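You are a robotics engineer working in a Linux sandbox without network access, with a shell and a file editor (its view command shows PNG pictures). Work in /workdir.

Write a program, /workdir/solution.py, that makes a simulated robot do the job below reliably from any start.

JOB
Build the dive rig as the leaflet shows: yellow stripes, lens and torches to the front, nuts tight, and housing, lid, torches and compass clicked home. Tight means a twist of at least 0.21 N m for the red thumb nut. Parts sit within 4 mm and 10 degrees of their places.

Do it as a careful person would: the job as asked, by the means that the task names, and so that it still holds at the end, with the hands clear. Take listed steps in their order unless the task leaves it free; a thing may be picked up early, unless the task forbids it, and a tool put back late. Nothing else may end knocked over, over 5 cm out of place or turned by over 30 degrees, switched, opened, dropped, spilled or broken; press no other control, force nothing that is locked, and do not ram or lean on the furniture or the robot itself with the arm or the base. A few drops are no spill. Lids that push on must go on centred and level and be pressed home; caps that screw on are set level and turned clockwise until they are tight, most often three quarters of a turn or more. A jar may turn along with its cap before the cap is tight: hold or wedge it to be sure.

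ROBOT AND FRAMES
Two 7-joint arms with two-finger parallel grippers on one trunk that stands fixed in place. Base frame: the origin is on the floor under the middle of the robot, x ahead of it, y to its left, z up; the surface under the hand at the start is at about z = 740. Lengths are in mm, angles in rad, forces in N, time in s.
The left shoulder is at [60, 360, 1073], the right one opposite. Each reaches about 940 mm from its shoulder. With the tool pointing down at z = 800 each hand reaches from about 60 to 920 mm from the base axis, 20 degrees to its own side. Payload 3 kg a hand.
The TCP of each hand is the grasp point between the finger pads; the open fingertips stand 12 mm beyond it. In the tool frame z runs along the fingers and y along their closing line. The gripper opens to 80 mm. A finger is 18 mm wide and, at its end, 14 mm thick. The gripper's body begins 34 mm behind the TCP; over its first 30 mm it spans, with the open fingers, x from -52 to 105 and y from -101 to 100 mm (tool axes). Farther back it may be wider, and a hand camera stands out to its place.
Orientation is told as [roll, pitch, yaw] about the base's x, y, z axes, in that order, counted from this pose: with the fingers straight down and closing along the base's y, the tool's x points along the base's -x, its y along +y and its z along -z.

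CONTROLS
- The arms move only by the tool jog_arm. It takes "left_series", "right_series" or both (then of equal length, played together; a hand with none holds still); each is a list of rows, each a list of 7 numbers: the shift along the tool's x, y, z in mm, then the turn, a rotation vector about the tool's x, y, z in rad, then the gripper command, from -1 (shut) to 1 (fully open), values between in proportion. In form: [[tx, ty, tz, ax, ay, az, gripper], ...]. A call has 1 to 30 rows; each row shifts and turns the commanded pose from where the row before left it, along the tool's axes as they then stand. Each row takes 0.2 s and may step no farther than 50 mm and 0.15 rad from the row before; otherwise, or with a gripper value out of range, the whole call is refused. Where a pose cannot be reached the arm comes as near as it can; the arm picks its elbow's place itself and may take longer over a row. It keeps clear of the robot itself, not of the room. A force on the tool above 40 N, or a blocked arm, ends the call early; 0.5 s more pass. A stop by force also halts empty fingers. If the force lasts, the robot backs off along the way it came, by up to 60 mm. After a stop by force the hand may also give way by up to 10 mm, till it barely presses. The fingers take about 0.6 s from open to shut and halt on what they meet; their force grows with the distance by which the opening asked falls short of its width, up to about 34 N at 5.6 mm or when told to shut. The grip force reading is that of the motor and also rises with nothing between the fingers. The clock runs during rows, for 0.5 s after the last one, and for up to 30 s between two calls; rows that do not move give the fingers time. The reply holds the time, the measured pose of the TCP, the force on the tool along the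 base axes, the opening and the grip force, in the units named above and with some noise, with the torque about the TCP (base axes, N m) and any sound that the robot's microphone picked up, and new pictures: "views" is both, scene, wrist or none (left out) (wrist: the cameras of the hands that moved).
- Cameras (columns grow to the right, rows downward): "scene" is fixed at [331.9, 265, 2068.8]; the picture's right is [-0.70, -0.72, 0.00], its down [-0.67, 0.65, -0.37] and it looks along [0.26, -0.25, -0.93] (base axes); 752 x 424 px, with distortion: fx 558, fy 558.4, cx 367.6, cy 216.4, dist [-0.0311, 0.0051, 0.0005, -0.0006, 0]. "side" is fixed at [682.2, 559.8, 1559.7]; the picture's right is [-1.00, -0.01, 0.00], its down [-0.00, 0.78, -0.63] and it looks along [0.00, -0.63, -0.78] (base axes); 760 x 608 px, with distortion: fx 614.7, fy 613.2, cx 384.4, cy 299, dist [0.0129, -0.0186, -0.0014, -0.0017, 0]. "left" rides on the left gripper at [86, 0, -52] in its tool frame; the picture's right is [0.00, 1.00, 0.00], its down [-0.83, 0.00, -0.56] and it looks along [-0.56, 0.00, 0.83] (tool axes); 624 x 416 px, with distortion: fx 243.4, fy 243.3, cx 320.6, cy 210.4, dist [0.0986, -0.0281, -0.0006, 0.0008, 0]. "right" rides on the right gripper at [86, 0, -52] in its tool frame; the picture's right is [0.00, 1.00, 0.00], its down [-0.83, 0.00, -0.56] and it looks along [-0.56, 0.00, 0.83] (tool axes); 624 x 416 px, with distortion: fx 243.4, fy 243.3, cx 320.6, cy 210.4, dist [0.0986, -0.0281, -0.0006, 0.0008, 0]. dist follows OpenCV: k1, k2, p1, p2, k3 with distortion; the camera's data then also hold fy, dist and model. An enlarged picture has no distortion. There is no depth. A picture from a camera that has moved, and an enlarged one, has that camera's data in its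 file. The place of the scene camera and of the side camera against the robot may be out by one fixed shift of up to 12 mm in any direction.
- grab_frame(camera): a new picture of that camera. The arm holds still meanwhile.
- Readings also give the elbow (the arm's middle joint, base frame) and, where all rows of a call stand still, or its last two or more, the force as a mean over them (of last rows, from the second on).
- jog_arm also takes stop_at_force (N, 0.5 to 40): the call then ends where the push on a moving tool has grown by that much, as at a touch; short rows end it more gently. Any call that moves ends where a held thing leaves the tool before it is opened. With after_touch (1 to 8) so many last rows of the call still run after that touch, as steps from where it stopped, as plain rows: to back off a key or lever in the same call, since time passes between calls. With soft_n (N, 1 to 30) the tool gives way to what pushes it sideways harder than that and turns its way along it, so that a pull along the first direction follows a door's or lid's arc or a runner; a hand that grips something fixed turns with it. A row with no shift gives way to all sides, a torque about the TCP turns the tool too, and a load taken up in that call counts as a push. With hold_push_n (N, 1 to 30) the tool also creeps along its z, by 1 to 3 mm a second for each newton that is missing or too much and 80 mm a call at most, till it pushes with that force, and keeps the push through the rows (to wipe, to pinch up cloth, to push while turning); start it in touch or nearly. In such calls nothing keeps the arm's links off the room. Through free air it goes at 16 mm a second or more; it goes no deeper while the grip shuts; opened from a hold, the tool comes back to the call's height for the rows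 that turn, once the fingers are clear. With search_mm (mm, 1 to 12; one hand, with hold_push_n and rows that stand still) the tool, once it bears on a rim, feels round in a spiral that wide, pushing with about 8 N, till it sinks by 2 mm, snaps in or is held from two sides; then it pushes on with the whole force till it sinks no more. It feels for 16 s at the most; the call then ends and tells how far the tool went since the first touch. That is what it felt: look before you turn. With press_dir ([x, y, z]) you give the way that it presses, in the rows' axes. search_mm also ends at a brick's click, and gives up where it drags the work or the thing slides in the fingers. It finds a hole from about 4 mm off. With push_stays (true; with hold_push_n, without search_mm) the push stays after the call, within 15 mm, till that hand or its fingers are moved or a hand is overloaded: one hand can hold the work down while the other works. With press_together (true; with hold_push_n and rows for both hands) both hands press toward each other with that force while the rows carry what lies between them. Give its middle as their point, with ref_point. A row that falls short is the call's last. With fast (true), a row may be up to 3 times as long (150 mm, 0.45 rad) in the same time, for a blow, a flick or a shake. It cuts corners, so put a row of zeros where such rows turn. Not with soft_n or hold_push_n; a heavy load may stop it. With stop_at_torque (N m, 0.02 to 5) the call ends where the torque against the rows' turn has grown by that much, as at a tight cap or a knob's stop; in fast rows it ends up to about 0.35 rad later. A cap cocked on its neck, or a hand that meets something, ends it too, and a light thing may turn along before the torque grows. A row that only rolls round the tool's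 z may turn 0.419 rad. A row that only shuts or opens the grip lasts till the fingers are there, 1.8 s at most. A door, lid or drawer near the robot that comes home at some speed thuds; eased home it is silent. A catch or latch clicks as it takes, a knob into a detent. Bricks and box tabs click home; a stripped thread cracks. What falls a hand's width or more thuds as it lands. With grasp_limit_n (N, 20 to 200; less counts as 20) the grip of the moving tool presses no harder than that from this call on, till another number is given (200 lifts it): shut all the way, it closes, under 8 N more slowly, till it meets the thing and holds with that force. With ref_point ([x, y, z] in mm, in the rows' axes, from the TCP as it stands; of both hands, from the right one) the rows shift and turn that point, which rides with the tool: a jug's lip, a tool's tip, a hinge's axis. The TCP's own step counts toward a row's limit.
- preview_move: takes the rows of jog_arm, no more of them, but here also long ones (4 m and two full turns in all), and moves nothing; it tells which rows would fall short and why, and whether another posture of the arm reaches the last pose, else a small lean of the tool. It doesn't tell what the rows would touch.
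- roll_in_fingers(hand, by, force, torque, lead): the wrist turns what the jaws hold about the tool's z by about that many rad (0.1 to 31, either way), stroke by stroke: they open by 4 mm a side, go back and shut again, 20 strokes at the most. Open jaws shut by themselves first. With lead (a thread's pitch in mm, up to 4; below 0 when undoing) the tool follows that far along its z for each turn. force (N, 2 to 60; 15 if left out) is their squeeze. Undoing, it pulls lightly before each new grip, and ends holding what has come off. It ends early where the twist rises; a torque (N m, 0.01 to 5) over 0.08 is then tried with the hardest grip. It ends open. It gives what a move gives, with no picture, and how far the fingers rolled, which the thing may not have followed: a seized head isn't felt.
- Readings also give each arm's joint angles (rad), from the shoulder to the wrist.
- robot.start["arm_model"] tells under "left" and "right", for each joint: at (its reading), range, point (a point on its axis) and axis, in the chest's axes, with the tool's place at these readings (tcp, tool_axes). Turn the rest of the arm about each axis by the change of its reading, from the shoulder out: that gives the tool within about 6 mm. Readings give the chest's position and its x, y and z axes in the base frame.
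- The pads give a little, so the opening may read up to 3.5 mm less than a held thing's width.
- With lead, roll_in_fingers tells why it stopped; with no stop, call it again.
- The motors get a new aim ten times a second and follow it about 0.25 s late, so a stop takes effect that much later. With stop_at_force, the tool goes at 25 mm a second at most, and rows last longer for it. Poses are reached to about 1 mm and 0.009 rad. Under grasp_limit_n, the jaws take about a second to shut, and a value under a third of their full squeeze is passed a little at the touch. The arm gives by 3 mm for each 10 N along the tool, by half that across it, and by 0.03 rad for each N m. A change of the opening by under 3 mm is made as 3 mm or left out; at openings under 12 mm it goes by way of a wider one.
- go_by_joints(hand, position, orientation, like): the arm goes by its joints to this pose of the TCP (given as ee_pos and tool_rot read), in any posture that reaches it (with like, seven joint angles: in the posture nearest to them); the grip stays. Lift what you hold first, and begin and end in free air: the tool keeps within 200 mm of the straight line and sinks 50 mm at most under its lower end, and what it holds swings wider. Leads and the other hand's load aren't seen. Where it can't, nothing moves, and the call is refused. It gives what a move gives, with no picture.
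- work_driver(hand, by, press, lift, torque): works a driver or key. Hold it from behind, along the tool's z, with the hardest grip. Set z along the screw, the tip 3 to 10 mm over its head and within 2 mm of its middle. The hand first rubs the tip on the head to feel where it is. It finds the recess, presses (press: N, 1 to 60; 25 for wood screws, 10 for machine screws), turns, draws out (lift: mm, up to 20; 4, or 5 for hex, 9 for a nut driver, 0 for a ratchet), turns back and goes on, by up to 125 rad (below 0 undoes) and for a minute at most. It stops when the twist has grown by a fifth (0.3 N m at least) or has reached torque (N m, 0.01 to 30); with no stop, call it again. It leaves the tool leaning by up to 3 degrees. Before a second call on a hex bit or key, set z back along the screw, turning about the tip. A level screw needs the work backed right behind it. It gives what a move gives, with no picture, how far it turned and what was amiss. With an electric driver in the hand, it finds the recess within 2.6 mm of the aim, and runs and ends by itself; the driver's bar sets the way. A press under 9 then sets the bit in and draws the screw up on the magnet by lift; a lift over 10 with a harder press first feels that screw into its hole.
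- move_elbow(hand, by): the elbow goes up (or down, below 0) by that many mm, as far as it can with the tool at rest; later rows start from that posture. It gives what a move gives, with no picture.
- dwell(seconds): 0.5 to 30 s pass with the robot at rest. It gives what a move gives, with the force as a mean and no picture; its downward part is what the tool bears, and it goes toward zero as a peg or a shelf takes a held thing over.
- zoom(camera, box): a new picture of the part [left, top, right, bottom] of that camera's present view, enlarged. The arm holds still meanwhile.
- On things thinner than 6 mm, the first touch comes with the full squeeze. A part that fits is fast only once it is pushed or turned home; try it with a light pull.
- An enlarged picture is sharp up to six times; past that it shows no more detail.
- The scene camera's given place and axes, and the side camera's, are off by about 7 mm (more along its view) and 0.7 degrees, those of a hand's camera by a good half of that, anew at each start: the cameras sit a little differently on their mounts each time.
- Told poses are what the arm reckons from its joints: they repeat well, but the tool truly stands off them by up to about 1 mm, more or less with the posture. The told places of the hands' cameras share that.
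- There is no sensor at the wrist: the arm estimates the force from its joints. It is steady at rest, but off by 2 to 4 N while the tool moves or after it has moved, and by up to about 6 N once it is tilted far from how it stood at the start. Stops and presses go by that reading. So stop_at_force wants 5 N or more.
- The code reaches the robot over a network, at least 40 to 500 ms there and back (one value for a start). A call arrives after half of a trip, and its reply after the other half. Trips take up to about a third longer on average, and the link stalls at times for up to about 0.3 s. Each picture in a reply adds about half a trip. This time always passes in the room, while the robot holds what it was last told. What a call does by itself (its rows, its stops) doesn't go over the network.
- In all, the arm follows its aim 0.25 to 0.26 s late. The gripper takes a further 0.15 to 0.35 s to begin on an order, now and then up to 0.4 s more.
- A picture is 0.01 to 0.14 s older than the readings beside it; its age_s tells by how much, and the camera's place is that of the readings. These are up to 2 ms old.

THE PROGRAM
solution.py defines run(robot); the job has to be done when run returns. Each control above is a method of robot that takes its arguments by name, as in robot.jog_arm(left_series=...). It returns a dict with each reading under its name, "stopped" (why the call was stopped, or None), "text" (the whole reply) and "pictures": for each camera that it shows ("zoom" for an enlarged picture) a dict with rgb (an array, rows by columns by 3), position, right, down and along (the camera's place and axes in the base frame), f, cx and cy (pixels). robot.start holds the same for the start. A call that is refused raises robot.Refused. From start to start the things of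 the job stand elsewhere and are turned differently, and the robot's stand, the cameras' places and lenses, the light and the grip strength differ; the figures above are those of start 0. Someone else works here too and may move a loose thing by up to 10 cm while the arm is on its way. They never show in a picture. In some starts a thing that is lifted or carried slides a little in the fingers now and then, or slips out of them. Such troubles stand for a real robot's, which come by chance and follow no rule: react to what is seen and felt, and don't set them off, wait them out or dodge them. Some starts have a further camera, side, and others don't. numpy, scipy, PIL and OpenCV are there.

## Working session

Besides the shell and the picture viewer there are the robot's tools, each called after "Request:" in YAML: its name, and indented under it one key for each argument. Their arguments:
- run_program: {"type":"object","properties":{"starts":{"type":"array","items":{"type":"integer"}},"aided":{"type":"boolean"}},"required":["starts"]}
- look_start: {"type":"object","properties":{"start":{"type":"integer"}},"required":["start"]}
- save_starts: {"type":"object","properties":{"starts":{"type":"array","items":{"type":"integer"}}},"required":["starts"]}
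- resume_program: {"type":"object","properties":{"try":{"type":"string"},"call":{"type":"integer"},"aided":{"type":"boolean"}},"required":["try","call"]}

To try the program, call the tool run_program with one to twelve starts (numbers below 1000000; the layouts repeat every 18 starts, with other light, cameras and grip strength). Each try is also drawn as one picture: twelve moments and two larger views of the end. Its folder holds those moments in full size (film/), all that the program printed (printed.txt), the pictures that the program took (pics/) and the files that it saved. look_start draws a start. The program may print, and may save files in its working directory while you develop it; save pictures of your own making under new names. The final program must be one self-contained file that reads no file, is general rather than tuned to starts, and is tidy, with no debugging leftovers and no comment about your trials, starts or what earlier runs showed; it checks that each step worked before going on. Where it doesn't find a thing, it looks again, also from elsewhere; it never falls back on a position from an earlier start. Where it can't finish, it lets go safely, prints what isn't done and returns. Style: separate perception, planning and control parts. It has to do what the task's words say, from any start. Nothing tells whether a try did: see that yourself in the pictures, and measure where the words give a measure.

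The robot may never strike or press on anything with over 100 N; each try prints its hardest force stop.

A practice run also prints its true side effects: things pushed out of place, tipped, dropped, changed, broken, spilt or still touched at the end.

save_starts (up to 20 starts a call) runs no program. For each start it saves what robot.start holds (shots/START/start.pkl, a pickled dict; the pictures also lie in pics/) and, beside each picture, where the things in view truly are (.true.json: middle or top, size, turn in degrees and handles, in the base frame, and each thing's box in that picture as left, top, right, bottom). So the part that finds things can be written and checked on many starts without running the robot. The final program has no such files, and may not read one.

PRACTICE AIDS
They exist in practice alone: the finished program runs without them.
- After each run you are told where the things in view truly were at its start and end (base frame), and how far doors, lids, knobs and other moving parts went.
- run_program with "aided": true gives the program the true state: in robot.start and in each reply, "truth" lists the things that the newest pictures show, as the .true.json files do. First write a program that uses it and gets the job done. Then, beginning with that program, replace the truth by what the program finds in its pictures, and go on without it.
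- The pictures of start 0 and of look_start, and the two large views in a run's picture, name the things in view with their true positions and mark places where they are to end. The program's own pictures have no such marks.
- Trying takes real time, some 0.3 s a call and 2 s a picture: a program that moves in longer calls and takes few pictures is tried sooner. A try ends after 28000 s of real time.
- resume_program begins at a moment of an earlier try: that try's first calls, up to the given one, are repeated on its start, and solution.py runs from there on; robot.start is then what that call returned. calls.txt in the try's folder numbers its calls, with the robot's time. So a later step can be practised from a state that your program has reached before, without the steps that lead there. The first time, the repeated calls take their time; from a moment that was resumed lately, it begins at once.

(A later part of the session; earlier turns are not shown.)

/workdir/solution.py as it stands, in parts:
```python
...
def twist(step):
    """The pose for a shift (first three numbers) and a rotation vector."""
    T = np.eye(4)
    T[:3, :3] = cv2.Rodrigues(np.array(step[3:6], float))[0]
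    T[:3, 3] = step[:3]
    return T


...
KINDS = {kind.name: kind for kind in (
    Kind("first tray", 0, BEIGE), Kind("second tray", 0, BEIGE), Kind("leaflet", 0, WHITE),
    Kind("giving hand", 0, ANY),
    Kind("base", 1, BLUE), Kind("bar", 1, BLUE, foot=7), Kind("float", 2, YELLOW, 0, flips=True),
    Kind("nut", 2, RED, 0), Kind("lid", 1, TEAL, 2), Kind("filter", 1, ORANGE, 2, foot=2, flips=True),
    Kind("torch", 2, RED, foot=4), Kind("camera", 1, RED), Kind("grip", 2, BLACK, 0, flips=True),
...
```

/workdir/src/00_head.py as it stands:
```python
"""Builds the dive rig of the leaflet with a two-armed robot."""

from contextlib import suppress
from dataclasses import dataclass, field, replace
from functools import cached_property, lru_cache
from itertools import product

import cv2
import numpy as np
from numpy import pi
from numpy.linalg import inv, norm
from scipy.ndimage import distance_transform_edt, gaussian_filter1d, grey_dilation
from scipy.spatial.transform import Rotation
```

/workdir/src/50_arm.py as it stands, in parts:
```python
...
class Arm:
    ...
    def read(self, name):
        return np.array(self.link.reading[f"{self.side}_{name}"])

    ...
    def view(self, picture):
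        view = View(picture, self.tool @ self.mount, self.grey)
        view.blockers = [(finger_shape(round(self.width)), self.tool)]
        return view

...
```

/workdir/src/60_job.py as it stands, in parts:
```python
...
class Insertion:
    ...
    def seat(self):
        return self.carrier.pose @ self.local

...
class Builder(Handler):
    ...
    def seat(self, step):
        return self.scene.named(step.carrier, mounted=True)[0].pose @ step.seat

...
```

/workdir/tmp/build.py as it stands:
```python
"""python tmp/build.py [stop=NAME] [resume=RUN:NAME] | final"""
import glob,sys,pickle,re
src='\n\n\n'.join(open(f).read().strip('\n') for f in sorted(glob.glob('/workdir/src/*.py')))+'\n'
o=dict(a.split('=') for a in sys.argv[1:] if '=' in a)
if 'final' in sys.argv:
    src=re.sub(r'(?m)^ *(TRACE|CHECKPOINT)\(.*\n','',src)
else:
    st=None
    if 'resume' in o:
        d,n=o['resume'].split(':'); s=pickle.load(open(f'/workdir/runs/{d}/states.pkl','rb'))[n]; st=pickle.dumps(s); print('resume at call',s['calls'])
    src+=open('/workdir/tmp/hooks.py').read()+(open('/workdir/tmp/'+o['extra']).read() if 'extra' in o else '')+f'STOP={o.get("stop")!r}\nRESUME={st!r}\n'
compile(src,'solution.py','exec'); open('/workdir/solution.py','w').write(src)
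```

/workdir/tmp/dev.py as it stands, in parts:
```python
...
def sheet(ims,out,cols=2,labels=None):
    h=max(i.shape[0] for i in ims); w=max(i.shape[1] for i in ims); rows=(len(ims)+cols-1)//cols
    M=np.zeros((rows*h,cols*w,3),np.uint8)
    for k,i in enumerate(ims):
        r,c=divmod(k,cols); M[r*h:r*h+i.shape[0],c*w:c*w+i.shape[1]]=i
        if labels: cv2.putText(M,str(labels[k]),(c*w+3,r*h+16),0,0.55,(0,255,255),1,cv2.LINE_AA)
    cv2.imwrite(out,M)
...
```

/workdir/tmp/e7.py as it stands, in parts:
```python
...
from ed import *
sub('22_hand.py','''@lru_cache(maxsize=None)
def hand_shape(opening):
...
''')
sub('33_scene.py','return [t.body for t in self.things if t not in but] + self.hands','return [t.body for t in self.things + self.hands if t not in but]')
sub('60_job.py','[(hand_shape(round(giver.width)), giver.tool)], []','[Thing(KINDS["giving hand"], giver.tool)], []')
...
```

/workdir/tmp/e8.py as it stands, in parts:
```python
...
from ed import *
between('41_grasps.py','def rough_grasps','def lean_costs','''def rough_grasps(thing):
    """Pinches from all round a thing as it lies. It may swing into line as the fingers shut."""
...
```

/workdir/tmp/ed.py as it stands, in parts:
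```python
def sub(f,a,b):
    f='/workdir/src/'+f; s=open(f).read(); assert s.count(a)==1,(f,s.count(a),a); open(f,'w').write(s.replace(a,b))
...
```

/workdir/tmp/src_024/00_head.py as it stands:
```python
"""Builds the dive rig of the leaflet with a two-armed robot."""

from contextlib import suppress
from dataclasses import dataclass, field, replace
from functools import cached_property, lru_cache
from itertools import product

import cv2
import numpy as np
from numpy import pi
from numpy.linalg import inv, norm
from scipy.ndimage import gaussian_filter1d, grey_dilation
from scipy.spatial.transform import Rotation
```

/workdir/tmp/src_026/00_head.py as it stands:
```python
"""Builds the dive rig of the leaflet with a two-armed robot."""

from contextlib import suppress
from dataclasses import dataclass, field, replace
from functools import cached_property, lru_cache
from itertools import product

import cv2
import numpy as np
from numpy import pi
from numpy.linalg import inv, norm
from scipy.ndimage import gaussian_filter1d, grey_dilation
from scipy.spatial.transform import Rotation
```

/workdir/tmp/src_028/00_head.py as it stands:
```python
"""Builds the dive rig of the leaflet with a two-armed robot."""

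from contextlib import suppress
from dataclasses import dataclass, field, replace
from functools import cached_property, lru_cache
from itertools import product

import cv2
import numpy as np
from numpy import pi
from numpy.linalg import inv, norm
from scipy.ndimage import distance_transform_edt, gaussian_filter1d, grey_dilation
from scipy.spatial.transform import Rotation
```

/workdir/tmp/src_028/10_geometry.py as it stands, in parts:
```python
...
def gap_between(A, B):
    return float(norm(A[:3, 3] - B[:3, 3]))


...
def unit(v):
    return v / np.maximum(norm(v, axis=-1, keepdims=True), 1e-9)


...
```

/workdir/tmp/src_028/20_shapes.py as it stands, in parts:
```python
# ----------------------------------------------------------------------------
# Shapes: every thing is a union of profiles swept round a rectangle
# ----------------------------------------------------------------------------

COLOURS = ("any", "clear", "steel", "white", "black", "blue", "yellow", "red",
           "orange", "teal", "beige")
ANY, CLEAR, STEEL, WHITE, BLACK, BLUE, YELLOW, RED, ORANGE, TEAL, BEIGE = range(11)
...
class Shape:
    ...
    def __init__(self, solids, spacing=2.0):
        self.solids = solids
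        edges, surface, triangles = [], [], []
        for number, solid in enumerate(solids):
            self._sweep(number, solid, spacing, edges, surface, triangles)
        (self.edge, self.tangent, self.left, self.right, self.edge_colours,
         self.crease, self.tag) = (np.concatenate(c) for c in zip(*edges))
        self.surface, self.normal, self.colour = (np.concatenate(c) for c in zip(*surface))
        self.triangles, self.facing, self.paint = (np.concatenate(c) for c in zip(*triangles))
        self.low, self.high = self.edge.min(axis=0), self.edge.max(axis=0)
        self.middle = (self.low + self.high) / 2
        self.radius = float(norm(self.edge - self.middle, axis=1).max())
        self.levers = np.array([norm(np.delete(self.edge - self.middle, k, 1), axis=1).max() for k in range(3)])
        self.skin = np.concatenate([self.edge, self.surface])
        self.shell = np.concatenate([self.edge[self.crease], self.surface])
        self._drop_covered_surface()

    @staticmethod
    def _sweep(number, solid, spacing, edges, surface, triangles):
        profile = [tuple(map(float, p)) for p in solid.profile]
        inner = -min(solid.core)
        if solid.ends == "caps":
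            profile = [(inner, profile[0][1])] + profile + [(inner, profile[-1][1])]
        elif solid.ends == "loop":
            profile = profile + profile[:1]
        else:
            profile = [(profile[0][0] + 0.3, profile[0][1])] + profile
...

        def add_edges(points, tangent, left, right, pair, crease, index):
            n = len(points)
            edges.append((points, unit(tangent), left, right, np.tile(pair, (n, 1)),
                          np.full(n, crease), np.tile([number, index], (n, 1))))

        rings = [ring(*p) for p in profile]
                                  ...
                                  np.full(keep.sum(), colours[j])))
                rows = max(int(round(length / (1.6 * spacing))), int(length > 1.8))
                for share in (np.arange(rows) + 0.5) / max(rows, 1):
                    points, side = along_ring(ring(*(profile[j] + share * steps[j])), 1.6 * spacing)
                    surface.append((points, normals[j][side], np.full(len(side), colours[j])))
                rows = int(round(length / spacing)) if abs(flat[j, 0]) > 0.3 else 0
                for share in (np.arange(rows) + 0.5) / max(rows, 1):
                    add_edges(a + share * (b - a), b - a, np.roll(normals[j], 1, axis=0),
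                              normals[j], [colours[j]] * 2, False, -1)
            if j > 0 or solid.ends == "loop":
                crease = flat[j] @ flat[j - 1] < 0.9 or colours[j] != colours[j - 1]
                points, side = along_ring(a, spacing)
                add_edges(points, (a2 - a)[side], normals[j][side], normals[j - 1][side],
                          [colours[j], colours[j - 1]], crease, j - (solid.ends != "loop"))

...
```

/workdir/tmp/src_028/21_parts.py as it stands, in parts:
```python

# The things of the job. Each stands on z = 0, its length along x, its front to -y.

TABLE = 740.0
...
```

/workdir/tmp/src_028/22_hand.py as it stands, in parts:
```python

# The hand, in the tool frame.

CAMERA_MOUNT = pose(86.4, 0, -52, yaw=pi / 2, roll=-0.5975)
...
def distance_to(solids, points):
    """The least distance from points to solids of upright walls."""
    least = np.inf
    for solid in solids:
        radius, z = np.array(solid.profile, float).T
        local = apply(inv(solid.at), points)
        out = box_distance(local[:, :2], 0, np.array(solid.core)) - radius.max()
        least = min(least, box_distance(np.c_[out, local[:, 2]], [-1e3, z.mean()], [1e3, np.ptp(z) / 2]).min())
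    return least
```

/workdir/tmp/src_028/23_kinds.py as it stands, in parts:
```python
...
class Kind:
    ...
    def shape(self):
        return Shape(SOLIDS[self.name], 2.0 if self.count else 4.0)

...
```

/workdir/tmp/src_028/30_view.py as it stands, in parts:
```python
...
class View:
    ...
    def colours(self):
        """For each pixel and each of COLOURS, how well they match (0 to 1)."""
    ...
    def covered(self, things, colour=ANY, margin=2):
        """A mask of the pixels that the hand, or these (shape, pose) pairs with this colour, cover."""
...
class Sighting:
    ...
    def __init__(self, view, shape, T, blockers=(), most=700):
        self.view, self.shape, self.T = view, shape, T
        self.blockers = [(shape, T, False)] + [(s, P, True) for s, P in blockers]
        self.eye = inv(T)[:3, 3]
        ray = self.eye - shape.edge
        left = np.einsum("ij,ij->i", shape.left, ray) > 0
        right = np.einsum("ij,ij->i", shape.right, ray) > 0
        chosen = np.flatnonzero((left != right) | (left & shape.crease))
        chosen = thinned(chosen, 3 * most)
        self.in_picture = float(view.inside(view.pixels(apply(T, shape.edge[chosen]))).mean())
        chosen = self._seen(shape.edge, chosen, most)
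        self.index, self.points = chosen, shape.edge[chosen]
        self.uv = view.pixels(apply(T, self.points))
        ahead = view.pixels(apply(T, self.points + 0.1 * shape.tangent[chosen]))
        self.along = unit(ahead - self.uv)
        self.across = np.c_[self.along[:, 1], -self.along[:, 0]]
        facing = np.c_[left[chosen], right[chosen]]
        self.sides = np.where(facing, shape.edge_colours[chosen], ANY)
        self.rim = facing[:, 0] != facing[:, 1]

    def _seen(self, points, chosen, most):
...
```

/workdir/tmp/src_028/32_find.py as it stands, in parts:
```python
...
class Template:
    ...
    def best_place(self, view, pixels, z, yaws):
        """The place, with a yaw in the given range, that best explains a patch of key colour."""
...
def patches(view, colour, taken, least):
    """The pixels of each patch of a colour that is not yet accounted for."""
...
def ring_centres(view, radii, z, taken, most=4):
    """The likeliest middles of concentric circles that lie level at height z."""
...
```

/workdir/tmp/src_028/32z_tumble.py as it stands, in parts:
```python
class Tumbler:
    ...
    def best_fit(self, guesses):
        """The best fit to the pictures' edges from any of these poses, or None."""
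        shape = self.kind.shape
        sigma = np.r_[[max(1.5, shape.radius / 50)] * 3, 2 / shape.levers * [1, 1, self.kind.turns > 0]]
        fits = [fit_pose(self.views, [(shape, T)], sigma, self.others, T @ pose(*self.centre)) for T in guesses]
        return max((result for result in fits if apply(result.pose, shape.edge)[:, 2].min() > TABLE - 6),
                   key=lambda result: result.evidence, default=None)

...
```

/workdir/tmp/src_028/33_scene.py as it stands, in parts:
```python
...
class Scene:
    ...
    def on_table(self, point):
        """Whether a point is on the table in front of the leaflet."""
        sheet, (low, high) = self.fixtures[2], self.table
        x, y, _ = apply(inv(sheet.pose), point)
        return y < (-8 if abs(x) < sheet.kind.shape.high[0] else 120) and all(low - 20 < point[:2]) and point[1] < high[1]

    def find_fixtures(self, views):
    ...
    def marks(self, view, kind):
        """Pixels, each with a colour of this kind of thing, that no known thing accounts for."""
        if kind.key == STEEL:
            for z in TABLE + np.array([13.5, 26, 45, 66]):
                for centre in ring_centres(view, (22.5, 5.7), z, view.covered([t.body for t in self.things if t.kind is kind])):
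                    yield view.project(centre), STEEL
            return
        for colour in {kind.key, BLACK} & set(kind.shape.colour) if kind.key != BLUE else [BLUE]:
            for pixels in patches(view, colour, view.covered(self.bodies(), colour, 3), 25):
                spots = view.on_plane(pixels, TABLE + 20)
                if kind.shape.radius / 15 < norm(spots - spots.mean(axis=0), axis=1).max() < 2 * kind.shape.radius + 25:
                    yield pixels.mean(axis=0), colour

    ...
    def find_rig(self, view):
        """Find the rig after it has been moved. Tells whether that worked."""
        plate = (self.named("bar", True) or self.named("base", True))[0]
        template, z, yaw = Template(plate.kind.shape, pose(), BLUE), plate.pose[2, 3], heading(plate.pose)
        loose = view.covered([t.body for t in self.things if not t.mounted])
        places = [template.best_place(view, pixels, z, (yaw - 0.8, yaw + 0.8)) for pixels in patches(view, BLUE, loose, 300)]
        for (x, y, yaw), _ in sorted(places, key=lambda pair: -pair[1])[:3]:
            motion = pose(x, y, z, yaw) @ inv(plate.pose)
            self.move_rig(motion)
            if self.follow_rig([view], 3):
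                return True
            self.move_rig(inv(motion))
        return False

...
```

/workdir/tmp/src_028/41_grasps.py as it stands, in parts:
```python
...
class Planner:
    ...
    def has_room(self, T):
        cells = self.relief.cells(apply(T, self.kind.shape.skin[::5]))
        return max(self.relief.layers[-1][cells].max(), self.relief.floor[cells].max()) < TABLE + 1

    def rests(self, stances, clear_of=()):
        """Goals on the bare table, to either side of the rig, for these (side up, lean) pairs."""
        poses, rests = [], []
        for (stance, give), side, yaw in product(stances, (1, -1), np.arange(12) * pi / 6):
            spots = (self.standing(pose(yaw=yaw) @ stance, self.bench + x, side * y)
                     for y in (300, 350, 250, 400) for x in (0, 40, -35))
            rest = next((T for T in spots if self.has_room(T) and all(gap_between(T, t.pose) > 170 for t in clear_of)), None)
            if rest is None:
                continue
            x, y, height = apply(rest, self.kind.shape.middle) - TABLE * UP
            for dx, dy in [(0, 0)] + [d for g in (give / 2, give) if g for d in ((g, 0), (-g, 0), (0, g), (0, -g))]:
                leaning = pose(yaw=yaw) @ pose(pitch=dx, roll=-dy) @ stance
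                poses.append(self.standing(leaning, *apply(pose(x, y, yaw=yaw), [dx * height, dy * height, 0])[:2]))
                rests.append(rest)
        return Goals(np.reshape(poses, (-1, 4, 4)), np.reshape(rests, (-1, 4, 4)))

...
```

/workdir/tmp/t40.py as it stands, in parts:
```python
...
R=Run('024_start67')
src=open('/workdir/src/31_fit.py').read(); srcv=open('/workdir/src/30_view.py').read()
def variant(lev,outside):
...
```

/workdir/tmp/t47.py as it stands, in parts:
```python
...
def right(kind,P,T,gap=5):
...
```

```bash
cd /workdir/tmp; python - <<'E'
from ed import *
sub('30_view.py','self.index, self.points = chosen, shape.edge[chosen]','self.points = shape.edge[chosen]')
sub('30_view.py','''        facing = np.c_[left[chosen], right[chosen]]
        self.sides = np.where(facing, shape.edge_colours[chosen], ANY)
        self.rim = facing[:, 0] != facing[:, 1]
''','''        self.sides = np.where(np.c_[left[chosen], right[chosen]], shape.edge_colours[chosen], ANY)
''')
sub('20_shapes.py','''        for number, solid in enumerate(solids):
            self._sweep(number, solid, spacing, edges, surface, triangles)
        (self.edge, self.tangent, self.left, self.right, self.edge_colours,
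         self.crease, self.tag) = (np.concatenate(c) for c in zip(*edges))
''','''        for solid in solids:
            self._sweep(solid, spacing, edges, surface, triangles)
        (self.edge, self.tangent, self.left, self.right,
         self.edge_colours, self.crease) = (np.concatenate(c) for c in zip(*edges))
''')
sub('20_shapes.py','def _sweep(number, solid,','def _sweep(solid,')
sub('20_shapes.py','''        def add_edges(points, tangent, left, right, pair, crease, index):
            n = len(points)
            edges.append((points, unit(tangent), left, right, np.tile(pair, (n, 1)),
                          np.full(n, crease), np.tile([number, index], (n, 1))))
''','''        def add_edges(points, tangent, left, right, pair, crease):
            n = len(points)
            edges.append((points, unit(tangent), left, right, np.tile(pair, (n, 1)), np.full(n, crease)))
''')
sub('20_shapes.py','[colours[j]] * 2, False, -1)','[colours[j]] * 2, False)')
sub('20_shapes.py','''[colours[j], colours[j - 1]], crease, j - (solid.ends != "loop"))''','''[colours[j], colours[j - 1]], crease)''')
bar='# '+'-'*76+'\n'
sub('21_parts.py','# The things of the job. Each stands on z = 0, its length along x, its front to -y.\n',bar+'# Models: the things, each standing on z = 0, its length along x, its front to -y\n'+bar)
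sub('22_hand.py','# The hand, in the tool frame.\n',bar+'# Models: the hand, in the tool frame\n'+bar)
s=open('/workdir/src/23_kinds.py').read().lstrip('\n'); open('/workdir/src/23_kinds.py','w').write(bar+'# Models: what is on the table\n'+bar+'\n'+s)
sub('33_scene.py','''        return y < (-8 if abs(x) < sheet.kind.shape.high[0] else 120) and all(low - 20 < point[:2]) and point[1] < high[1]
''','''        in_front = y < (-8 if abs(x) < sheet.kind.shape.high[0] else 120)
        return in_front and all(low - 20 < point[:2]) and point[1] < high[1]
''')
sub('33_scene.py','''            for z in TABLE + np.array([13.5, 26, 45, 66]):
                for centre in ring_centres(view, (22.5, 5.7), z, view.covered([t.body for t in self.things if t.kind is kind])):
''','''            known = view.covered([t.body for t in self.things if t.kind is kind])
            for z in TABLE + np.array([13.5, 26, 45, 66]):
                for centre in ring_centres(view, (22.5, 5.7), z, known):
''')
sub('33_scene.py','''        places = [template.best_place(view, pixels, z, (yaw - 0.8, yaw + 0.8)) for pixels in patches(view, BLUE, loose, 300)]
''','''        places = [template.best_place(view, pixels, z, (yaw - 0.8, yaw + 0.8))
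                  for pixels in patches(view, BLUE, loose, 300)]
''')
sub('41_grasps.py','''            rest = next((T for T in spots if self.has_room(T) and all(gap_between(T, t.pose) > 170 for t in clear_of)), None)
''','''            free = (T for T in spots if self.has_room(T) and all(gap_between(T, t.pose) > 170 for t in clear_of))
            rest = next(free, None)
''')
sub('33_scene.py','''# ----------------------------------------------------------------------------


@dataclass(eq=False)
class Thing''','''# ----------------------------------------------------------------------------

@dataclass(eq=False)
class Thing''')
open('/workdir/src/00_head.py','w').write(open('/workdir/src/00_head.py').read().replace('"""Builds the dive rig of the leaflet with a two-armed robot."""','''"""Builds the dive rig of the leaflet with a two-armed robot.

Perception fits models of the parts to the pictures of the hands' cameras.
Planning picks an arm, a grasp and, where need be, a rest on the way to each seat.
Control carries the steps out in the leaflet's order, by sight and by touch, and
checks each of them: a part that slips or has been moved is looked for and taken again.
"""'''))
E
cat ../src/32_find.py ../src/32z_tumble.py
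```

```text
# ----------------------------------------------------------------------------
# Perception: finding things
# ----------------------------------------------------------------------------

class Template:
    """The coloured surface of a shape in one resting pose, for trying many places at once."""

    def __init__(self, shape, rest, key):
        points, normals = apply(rest, shape.surface), shape.normal @ rest[:3, :3].T
        upper = normals[:, 2] > -0.3
        colours = [c for c in np.unique(shape.colour[upper]) if c not in (ANY, CLEAR, STEEL)]
        groups = [thinned(np.flatnonzero(upper & (shape.colour == c)), 90 if c == key else 30)
                  for c in colours]
        chosen = np.concatenate(groups)
        self.points, self.normals, self.colour = points[chosen], normals[chosen], shape.colour[chosen]
        self.groups = (self.colour[:, None] == np.array(colours)).astype(float)
        self.say = np.where(np.array(colours) == key, 2.0, 1.0)
        self.anchors = self.points[self.colour == key]
        self.radius = norm(self.points[:, :2], axis=1).max()

    @staticmethod
    def turned(points, yaw):
        c, s = np.cos(yaw)[:, None], np.sin(yaw)[:, None]
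        x, y, z = points[..., 0], points[..., 1], points[..., 2]
        return np.stack([c * x - s * y, s * x + c * y, z + 0 * c], axis=-1)

    def spread(self, points, places, z):
        return self.turned(points, places[:, 2]) + (places * [1, 1, 0] + z * UP)[:, None]

    def scores(self, view, places, z):
        """How well the picture's colours agree with each (x, y, yaw)."""
        points = self.spread(self.points, places, z)
        toward = unit(view.pose[:3, 3] - points)
        seen = np.maximum((self.turned(self.normals, places[:, 2]) * toward).sum(axis=-1), 0)
        uv = view.project(points)
        match = np.where(view.inside(uv, 0), view.match(uv, self.colour), 0.5)
        shown = seen @ self.groups
        say = self.say * np.minimum(shown / self.groups.sum(axis=0) * 6, 1)
        return ((seen * match) @ self.groups / (shown + 1e-9) * say).sum(axis=1) / (say.sum(axis=1) + 1e-9)

    def best_place(self, view, pixels, z, yaws):
        """The place, with a yaw in the given range, that best explains a patch of key colour."""
        rng = np.random.default_rng(0)
        anchors = self.anchors[rng.integers(len(self.anchors), size=900)]
        yaw = rng.uniform(*yaws, size=len(anchors))
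        spots = view.on_plane(pixels[rng.integers(len(pixels), size=len(yaw))], z + anchors[:, 2])
        places = np.c_[(spots - self.turned(anchors[:, None], yaw)[:, 0])[:, :2], yaw]
        for step in np.geomspace(self.radius / 5, 0.8, 6):
            places = places[np.argsort(-self.scores(view, places, z))[:20]]
            spread = step * np.array([1, 1, min(1.5 / self.radius, np.ptp(yaws))])
            places = np.r_[places, np.repeat(places, 12, axis=0) + spread * rng.standard_normal((240, 3))]
        scores = self.scores(view, places, z)
        return places[scores.argmax()], scores.max()


class TrayTemplate(Template):
    """A tray is known by being beige just inside its rim and not just outside."""

    def __init__(self, shape):
        super().__init__(shape, pose(), BEIGE)
        rings = [along_ring(outline(shape.high[:2] - 20, 20 + gap)[0], 20)[0] for gap in (-12, -4, 4, 12)]
        self.inner, self.outer = (np.c_[np.r_[a, b], np.full(len(a) + len(b), 6.0)]
                                  for a, b in (rings[:2], rings[2:]))

    def scores(self, view, places, z):
        shares = []
        for ring in (self.inner, self.outer):
            uv = view.project(self.spread(ring, places, z))
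            shares.append(np.where(view.inside(uv, 0), view.match(uv, BEIGE), 0.3).mean(axis=1))
        return shares[0] - 0.7 * shares[1]


class OutlineTemplate(Template):
    """A thing of the table's colour is known by its even top, which ends at its outline."""

    def __init__(self, shape, rest, key):
        super().__init__(shape, rest, key)
        points, side = along_ring(outline(shape.high[:2] - 5, 5)[0], 4)
        out = outline((0, 0), 1)[1][side]
        self.rings = [np.c_[points + gap * out, np.full(len(points), shape.high[2])] for gap in (-3.5, 1.5)]

    def scores(self, view, places, z):
        inner, outer = (view.lookup(view.tone, view.project(self.spread(ring, places, z))).mean(axis=-1)
                        for ring in self.rings)
        top = np.median(inner, axis=1, keepdims=True)
        agree = ramp(np.abs(inner - top), 0.05, 0.01) * ramp(np.abs(outer - top), -0.04, 0.06)
        return super().scores(view, places, z) * (0.2 + 0.8 * agree.mean(axis=1))


def patches(view, colour, taken, least):
    """The pixels of each patch of a colour that is not yet accounted for."""
    mask = ((view.colours[..., colour] > 0.5) & ~taken).astype(np.uint8)
    joined = cv2.morphologyEx(mask, cv2.MORPH_CLOSE, np.ones((5, 5), np.uint8))
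    count, labels, stats, _ = cv2.connectedComponentsWithStats(joined)
    for label in range(1, count):
        if stats[label, cv2.CC_STAT_AREA] >= least:
            yield np.argwhere((labels == label) & (mask > 0))[:, ::-1].astype(float)


def ring_centres(view, radii, z, taken, most=4):
    """The likeliest middles of concentric circles that lie level at height z."""
    corners = view.on_plane(view.size * np.array([[0, 0], [0, 1], [1, 0], [1, 1]]), z)[:, :2]
    low = np.maximum(corners.min(axis=0), view.pose[:2, 3] - 400)
    high = np.minimum(corners.max(axis=0), view.pose[:2, 3] + 500)
    grid = np.stack(np.meshgrid(*map(np.arange, low, high), [z], indexing="ij"), axis=-1)[:, :, 0]
    uv = view.project(grid).astype(np.float32)
    level = cv2.remap(view.tone.mean(axis=2), uv[..., 0], uv[..., 1], cv2.INTER_LINEAR)
    free = cv2.remap((~taken).astype(np.float32), uv[..., 0], uv[..., 1], cv2.INTER_NEAREST)
    gx, gy = np.gradient(cv2.GaussianBlur(level, (0, 0), 0.8))
    ways = (gx + 1j * gy) ** 2 / (gx ** 2 + gy ** 2 + 0.006 ** 2) * free * view.inside(uv)
    reach = int(max(radii)) + 3
    offset = np.add.outer(np.arange(-reach, reach + 1), 1j * np.arange(-reach, reach + 1))
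    kernel = sum(np.exp(-0.5 * (np.abs(offset) - r) ** 2) / r ** 0.5 for r in radii)
    kernel = kernel / kernel.sum() * np.exp(2j * np.angle(offset))
    votes = cv2.filter2D(ways.real, -1, kernel.real) + cv2.filter2D(ways.imag, -1, kernel.imag)
    for _ in range(most):
        i, j = np.unravel_index(votes.argmax(), votes.shape)
        if votes[i, j] < 0.2:
            return
        yield grid[i, j]
        votes[max(i - 15, 0):i + 15, max(j - 15, 0):j + 15] = 0


class Tumbler:
    """Tries many poses of a thing, with any side up, against some pictures."""
    SIDES = Rotation.from_euler("xy", pi / 2 * np.array([[0, 0], [1, 0], [2, 0], [3, 0], [0, 1], [0, 3]]))

    def __init__(self, kind, views, others):
        shape, self.kind, self.views, self.others = kind.shape, kind, views, others
        self.rng, self.centre = np.random.default_rng(0), shape.surface.mean(axis=0)
        colours, counts = np.unique(shape.colour, return_counts=True)
        chosen = np.concatenate([self.some(shape.colour == c, 20 + 160 * n // counts.sum())
                                 for c, n in zip(colours, counts)])
        self.points, self.normals = shape.surface[chosen] - self.centre, shape.normal[chosen]
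        self.colour = shape.colour[chosen]
        self.groups = (self.colour[:, None] == colours).astype(float)
        self.say = np.where(np.isin(colours, (ANY, CLEAR, STEEL)), 0.3, 1) * counts ** 0.3
        creases = self.some(shape.crease, 140)
        self.edge, self.tangent = shape.edge[creases] - self.centre, shape.tangent[creases]
        self.sides = shape.left[creases], shape.right[creases]
        self.maps = [self.unexplained(view, colours, others) for view in views]

    def some(self, mask, most):
        return self.rng.permutation(np.flatnonzero(mask))[:most]

    @staticmethod
    def unexplained(view, colours, others):
        """The picture's colours, made neutral where known things show the same or may hide them."""
        out, known = view.colours.copy(), view.covered(others, margin=0)
        for colour in colours:
            layer = out[..., colour]
            layer[known] = np.maximum(layer[known], 0.3)
            layer[view.covered(others, colour)] = 0.4
        return out

    def scores(self, turns, middles):
        """How well colours and edges agree with each of these poses."""
        R, match, shown, edges = turns.as_matrix(), 0.0, 1e-9, 0.0
        for view, colours in zip(self.views, self.maps):
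            C = inv(view.pose)
            toward = unit(np.einsum("nij,ni->nj", R, view.pose[:3, 3] - middles))

            def pixels(points):
                return view.pixels(points @ (C[:3, :3] @ R).swapaxes(1, 2) + apply(C, middles)[:, None])

            uv, seen = pixels(self.points), np.maximum(toward @ self.normals.T, 0)
            found = np.where(view.inside(uv, 0), view.lookup(colours, uv, self.colour), 0.3)
            match, shown = match + (seen * found) @ self.groups, shown + seen @ self.groups
            seen = np.maximum(*(toward @ side.T for side in self.sides)) > 0
            uv = pixels(self.edge)
            run = (pixels(self.edge + self.tangent) - uv) @ [1, -1j]
            found = np.maximum((view.lookup(view.edginess, uv) * run ** 2).real, 0)
            edges = edges + (seen * found / (np.abs(run) + 1e-9)).sum(axis=1) / (seen * np.abs(run)).sum(axis=1)
        say = self.say * np.minimum(shown / self.groups.sum(axis=0) / len(self.views) * 6, 1)
        return (match / shown * say).sum(axis=1) / say.sum(axis=1) * (0.3 + 0.7 * edges / len(self.views))

    def throws(self, pixel, colour, top, count):
        """Random ways to lie, lower than top, that show a colour round a pixel of the first picture."""
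        rng, view = self.rng, self.views[0]
        side, yaw = rng.integers(6, size=count), rng.uniform(0, 2 * pi, count)
        wobble = rng.normal(0, 0.25, (count, 3)) * rng.random((count, 1)) ** 2
        turns = Rotation.from_rotvec(yaw[:, None] * UP) * Rotation.from_rotvec(wobble) * self.SIDES[side]
        R = turns.as_matrix()
        height = TABLE - (R[:, 2] @ self.edge.T).min(axis=1) + (top - TABLE) * rng.random(count) ** 2
        toward = unit(view.pose[:3, 3] - view.on_plane(pixel[None], TABLE)[0]) @ R
        seen = (np.maximum(toward @ self.normals.T, 0) + 1e-3) * ((self.colour == colour) | (colour == ANY))
        patch = np.einsum("nij,nj->ni", R, seen @ self.points / seen.sum(axis=1, keepdims=True))
        middles = view.on_plane(np.tile(pixel, (count, 1)), height + patch[:, 2]) - patch
        middles[:, :2] += rng.normal(0, self.kind.shape.radius / 4, (count, 2)) * rng.random((count, 1))
        return turns, middles, 2 * side + (yaw > pi)

    def best_poses(self, pixel, colour, top):
        """The best pose for each side that may be up and each half turn, as (score, pose), best first."""
        turns, middles, niche = self.throws(pixel, colour, top, 3000)
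        scores, shape = self.scores(turns, middles), self.kind.shape
        best = np.array([np.argsort(-scores * (niche == k))[:4] for k in range(12)])
        for step in np.geomspace(shape.radius / 3, 1.0, 8 + int(shape.radius / 8)):
            parents = np.tile(best, 16).ravel()
            noise = self.rng.normal(0, step, (12, 64, 6)) * self.rng.random((12, 64, 6)) ** 2
            noise[:, :4] = 0
            noise = noise.reshape(-1, 6)
            turns = turns[parents] * Rotation.from_rotvec(noise[:, 3:] / shape.levers)
            middles = middles[parents] + turns.apply(noise[:, :3])
            lowest = (turns.as_matrix()[:, 2] @ self.edge.T).min(axis=1)
            middles[:, 2] = np.clip(middles[:, 2] + lowest, TABLE, top) - lowest
            scores = self.scores(turns, middles)
            best = np.argsort(-scores.reshape(12, 64), axis=1)[:, :4] + 64 * np.arange(12)[:, None]
        return [(scores[k], twist(np.r_[middles[k], turns[int(k)].as_rotvec()]) @ pose(*-self.centre))
                for k in sorted(best[:, 0], key=lambda k: -scores[k])]

    def best_fit(self, guesses):
        """The best fit to the pictures' edges from any of these poses, or None."""
        shape = self.kind.shape
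        sigma = np.r_[[max(1.5, shape.radius / 50)] * 3, 2 / shape.levers * [1, 1, self.kind.turns > 0]]
        fits = [fit_pose(self.views, [(shape, T)], sigma, self.others, T @ pose(*self.centre)) for T in guesses]
        return max((result for result in fits if apply(result.pose, shape.edge)[:, 2].min() > TABLE - 6),
                   key=lambda result: result.evidence, default=None)

    def best_turn(self, result, turns):
        """The best fit from a fitted pose, as it is or turned about its middle by one of these vectors."""
        if not result or result.score < 0.22:
            return result
        middle = pose(*self.kind.shape.middle)
        return self.best_fit(result.pose @ middle @ twist([0, 0, 0, *turn]) @ inv(middle) for turn in [[0, 0, 0], *turns])

    def best_lie(self, suspect, thorough=False):
        """The best fit to a suspect with any side up, or None."""
        guesses = self.best_poses(suspect.pixel, suspect.colour, suspect.top)[:6]
        result = self.best_turn(self.best_fit(T for score, T in guesses if score > 0.35), [])
        if thorough:
            slight = np.diag(np.minimum(10 / self.kind.shape.levers, 0.3))
            for turns in (np.r_[slight, -slight], pi * np.eye(3)):
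                result = self.best_turn(result, turns)
        return result
```

```bash
cd /workdir/tmp; python - <<'E'
from ed import *
sub('32z_tumble.py','''        return self.best_fit(result.pose @ middle @ twist([0, 0, 0, *turn]) @ inv(middle) for turn in [[0, 0, 0], *turns])
''','''        return self.best_fit(result.pose @ middle @ twist([0, 0, 0, *turn]) @ inv(middle)
                             for turn in [[0, 0, 0], *turns])
''')
E
cd ..; python tmp/build.py final; python tmp/lint.py; cp -r src tmp/src_030; cp solution.py tmp/final_030.py; python -c "
import solution as s
print([len(k.shape.edge) for k in s.KINDS.values()])"; rm -rf __pycache__
```

```text
attrs never read set()
long []
lines 2691 trail []
3blank [0]
[(2649, '                print(f"Trying again: {trouble}.")'), (2686, '        print(f"Stopping: {trouble}.")'), (2690, '    print(f"Not done: {\', \'.join(missing)}." if missing else "The rig is built.")')]
Traceback (most recent call last):
  File "<string>", line 2, in <module>
    import solution as s
  File "/workdir/solution.py", line 8, in <module>
    UP = np.array([0.0, 0.0, 1.0])
         ^^
NameError: name 'np' is not defined
```

```bash
cd /workdir; cp tmp/src_028/00_head.py src/00_head.py; cd tmp; python - <<'E'
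from ed import *
sub('00_head.py','"""Builds the dive rig of the leaflet with a two-armed robot."""','''"""Builds the dive rig of the leaflet with a two-armed robot.

Perception fits models of the parts to the pictures of the hands' cameras.
Planning picks an arm, a grasp and, where need be, a rest on the way to each seat.
Control carries the steps out in the leaflet's order, by sight and by touch, and
checks each of them: a part that slips or has been moved is looked for and taken again.
"""''')
E
cd ..; python tmp/build.py final; python tmp/lint.py; rm -rf tmp/src_030; cp -r src tmp/src_030; cp solution.py tmp/final_030.py; python -c "
import solution as s
print([len(k.shape.edge) for k in s.KINDS.values()])"; rm -rf __pycache__; head -24 solution.py; wc -l src/*.py | head -8; diff <(cd tmp/src_028; cat *.py) <(cd src; cat *.py) | grep -c '^[<>]'
```

```text
attrs never read set()
long []
lines 2709 trail []
3blank []
[(2667, '                print(f"Trying again: {trouble}.")'), (2704, '        print(f"Stopping: {trouble}.")'), (2708, '    print(f"Not done: {\', \'.join(missing)}." if missing else "The rig is built.")')]
[1754, 1702, 3088, 5990, 7389, 3868, 1856, 908, 948, 234, 2280, 1454, 3276, 614, 3821, 786]
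"""Builds the dive rig of the leaflet with a two-armed robot.

Perception fits models of the parts to the pictures of the hands' cameras.
Planning picks an arm, a grasp and, where need be, a rest on the way to each seat.
Control carries the steps out in the leaflet's order, by sight and by touch, and
checks each of them: a part that slips or has been moved is looked for and taken again.
"""

from contextlib import suppress
from dataclasses import dataclass, field, replace
from functools import cached_property, lru_cache
from itertools import product

import cv2
import numpy as np
from numpy import pi
from numpy.linalg import inv, norm
from scipy.ndimage import distance_transform_edt, gaussian_filter1d, grey_dilation
from scipy.spatial.transform import Rotation


# ----------------------------------------------------------------------------
# Geometry: poses are 4 x 4 matrices, lengths are mm
# ----------------------------------------------------------------------------
    19 src/00_head.py
    81 src/10_geometry.py
   152 src/20_shapes.py
    81 src/21_parts.py
    78 src/22_hand.py
    51 src/23_kinds.py
   217 src/30_view.py
   141 src/31_fit.py
92
```

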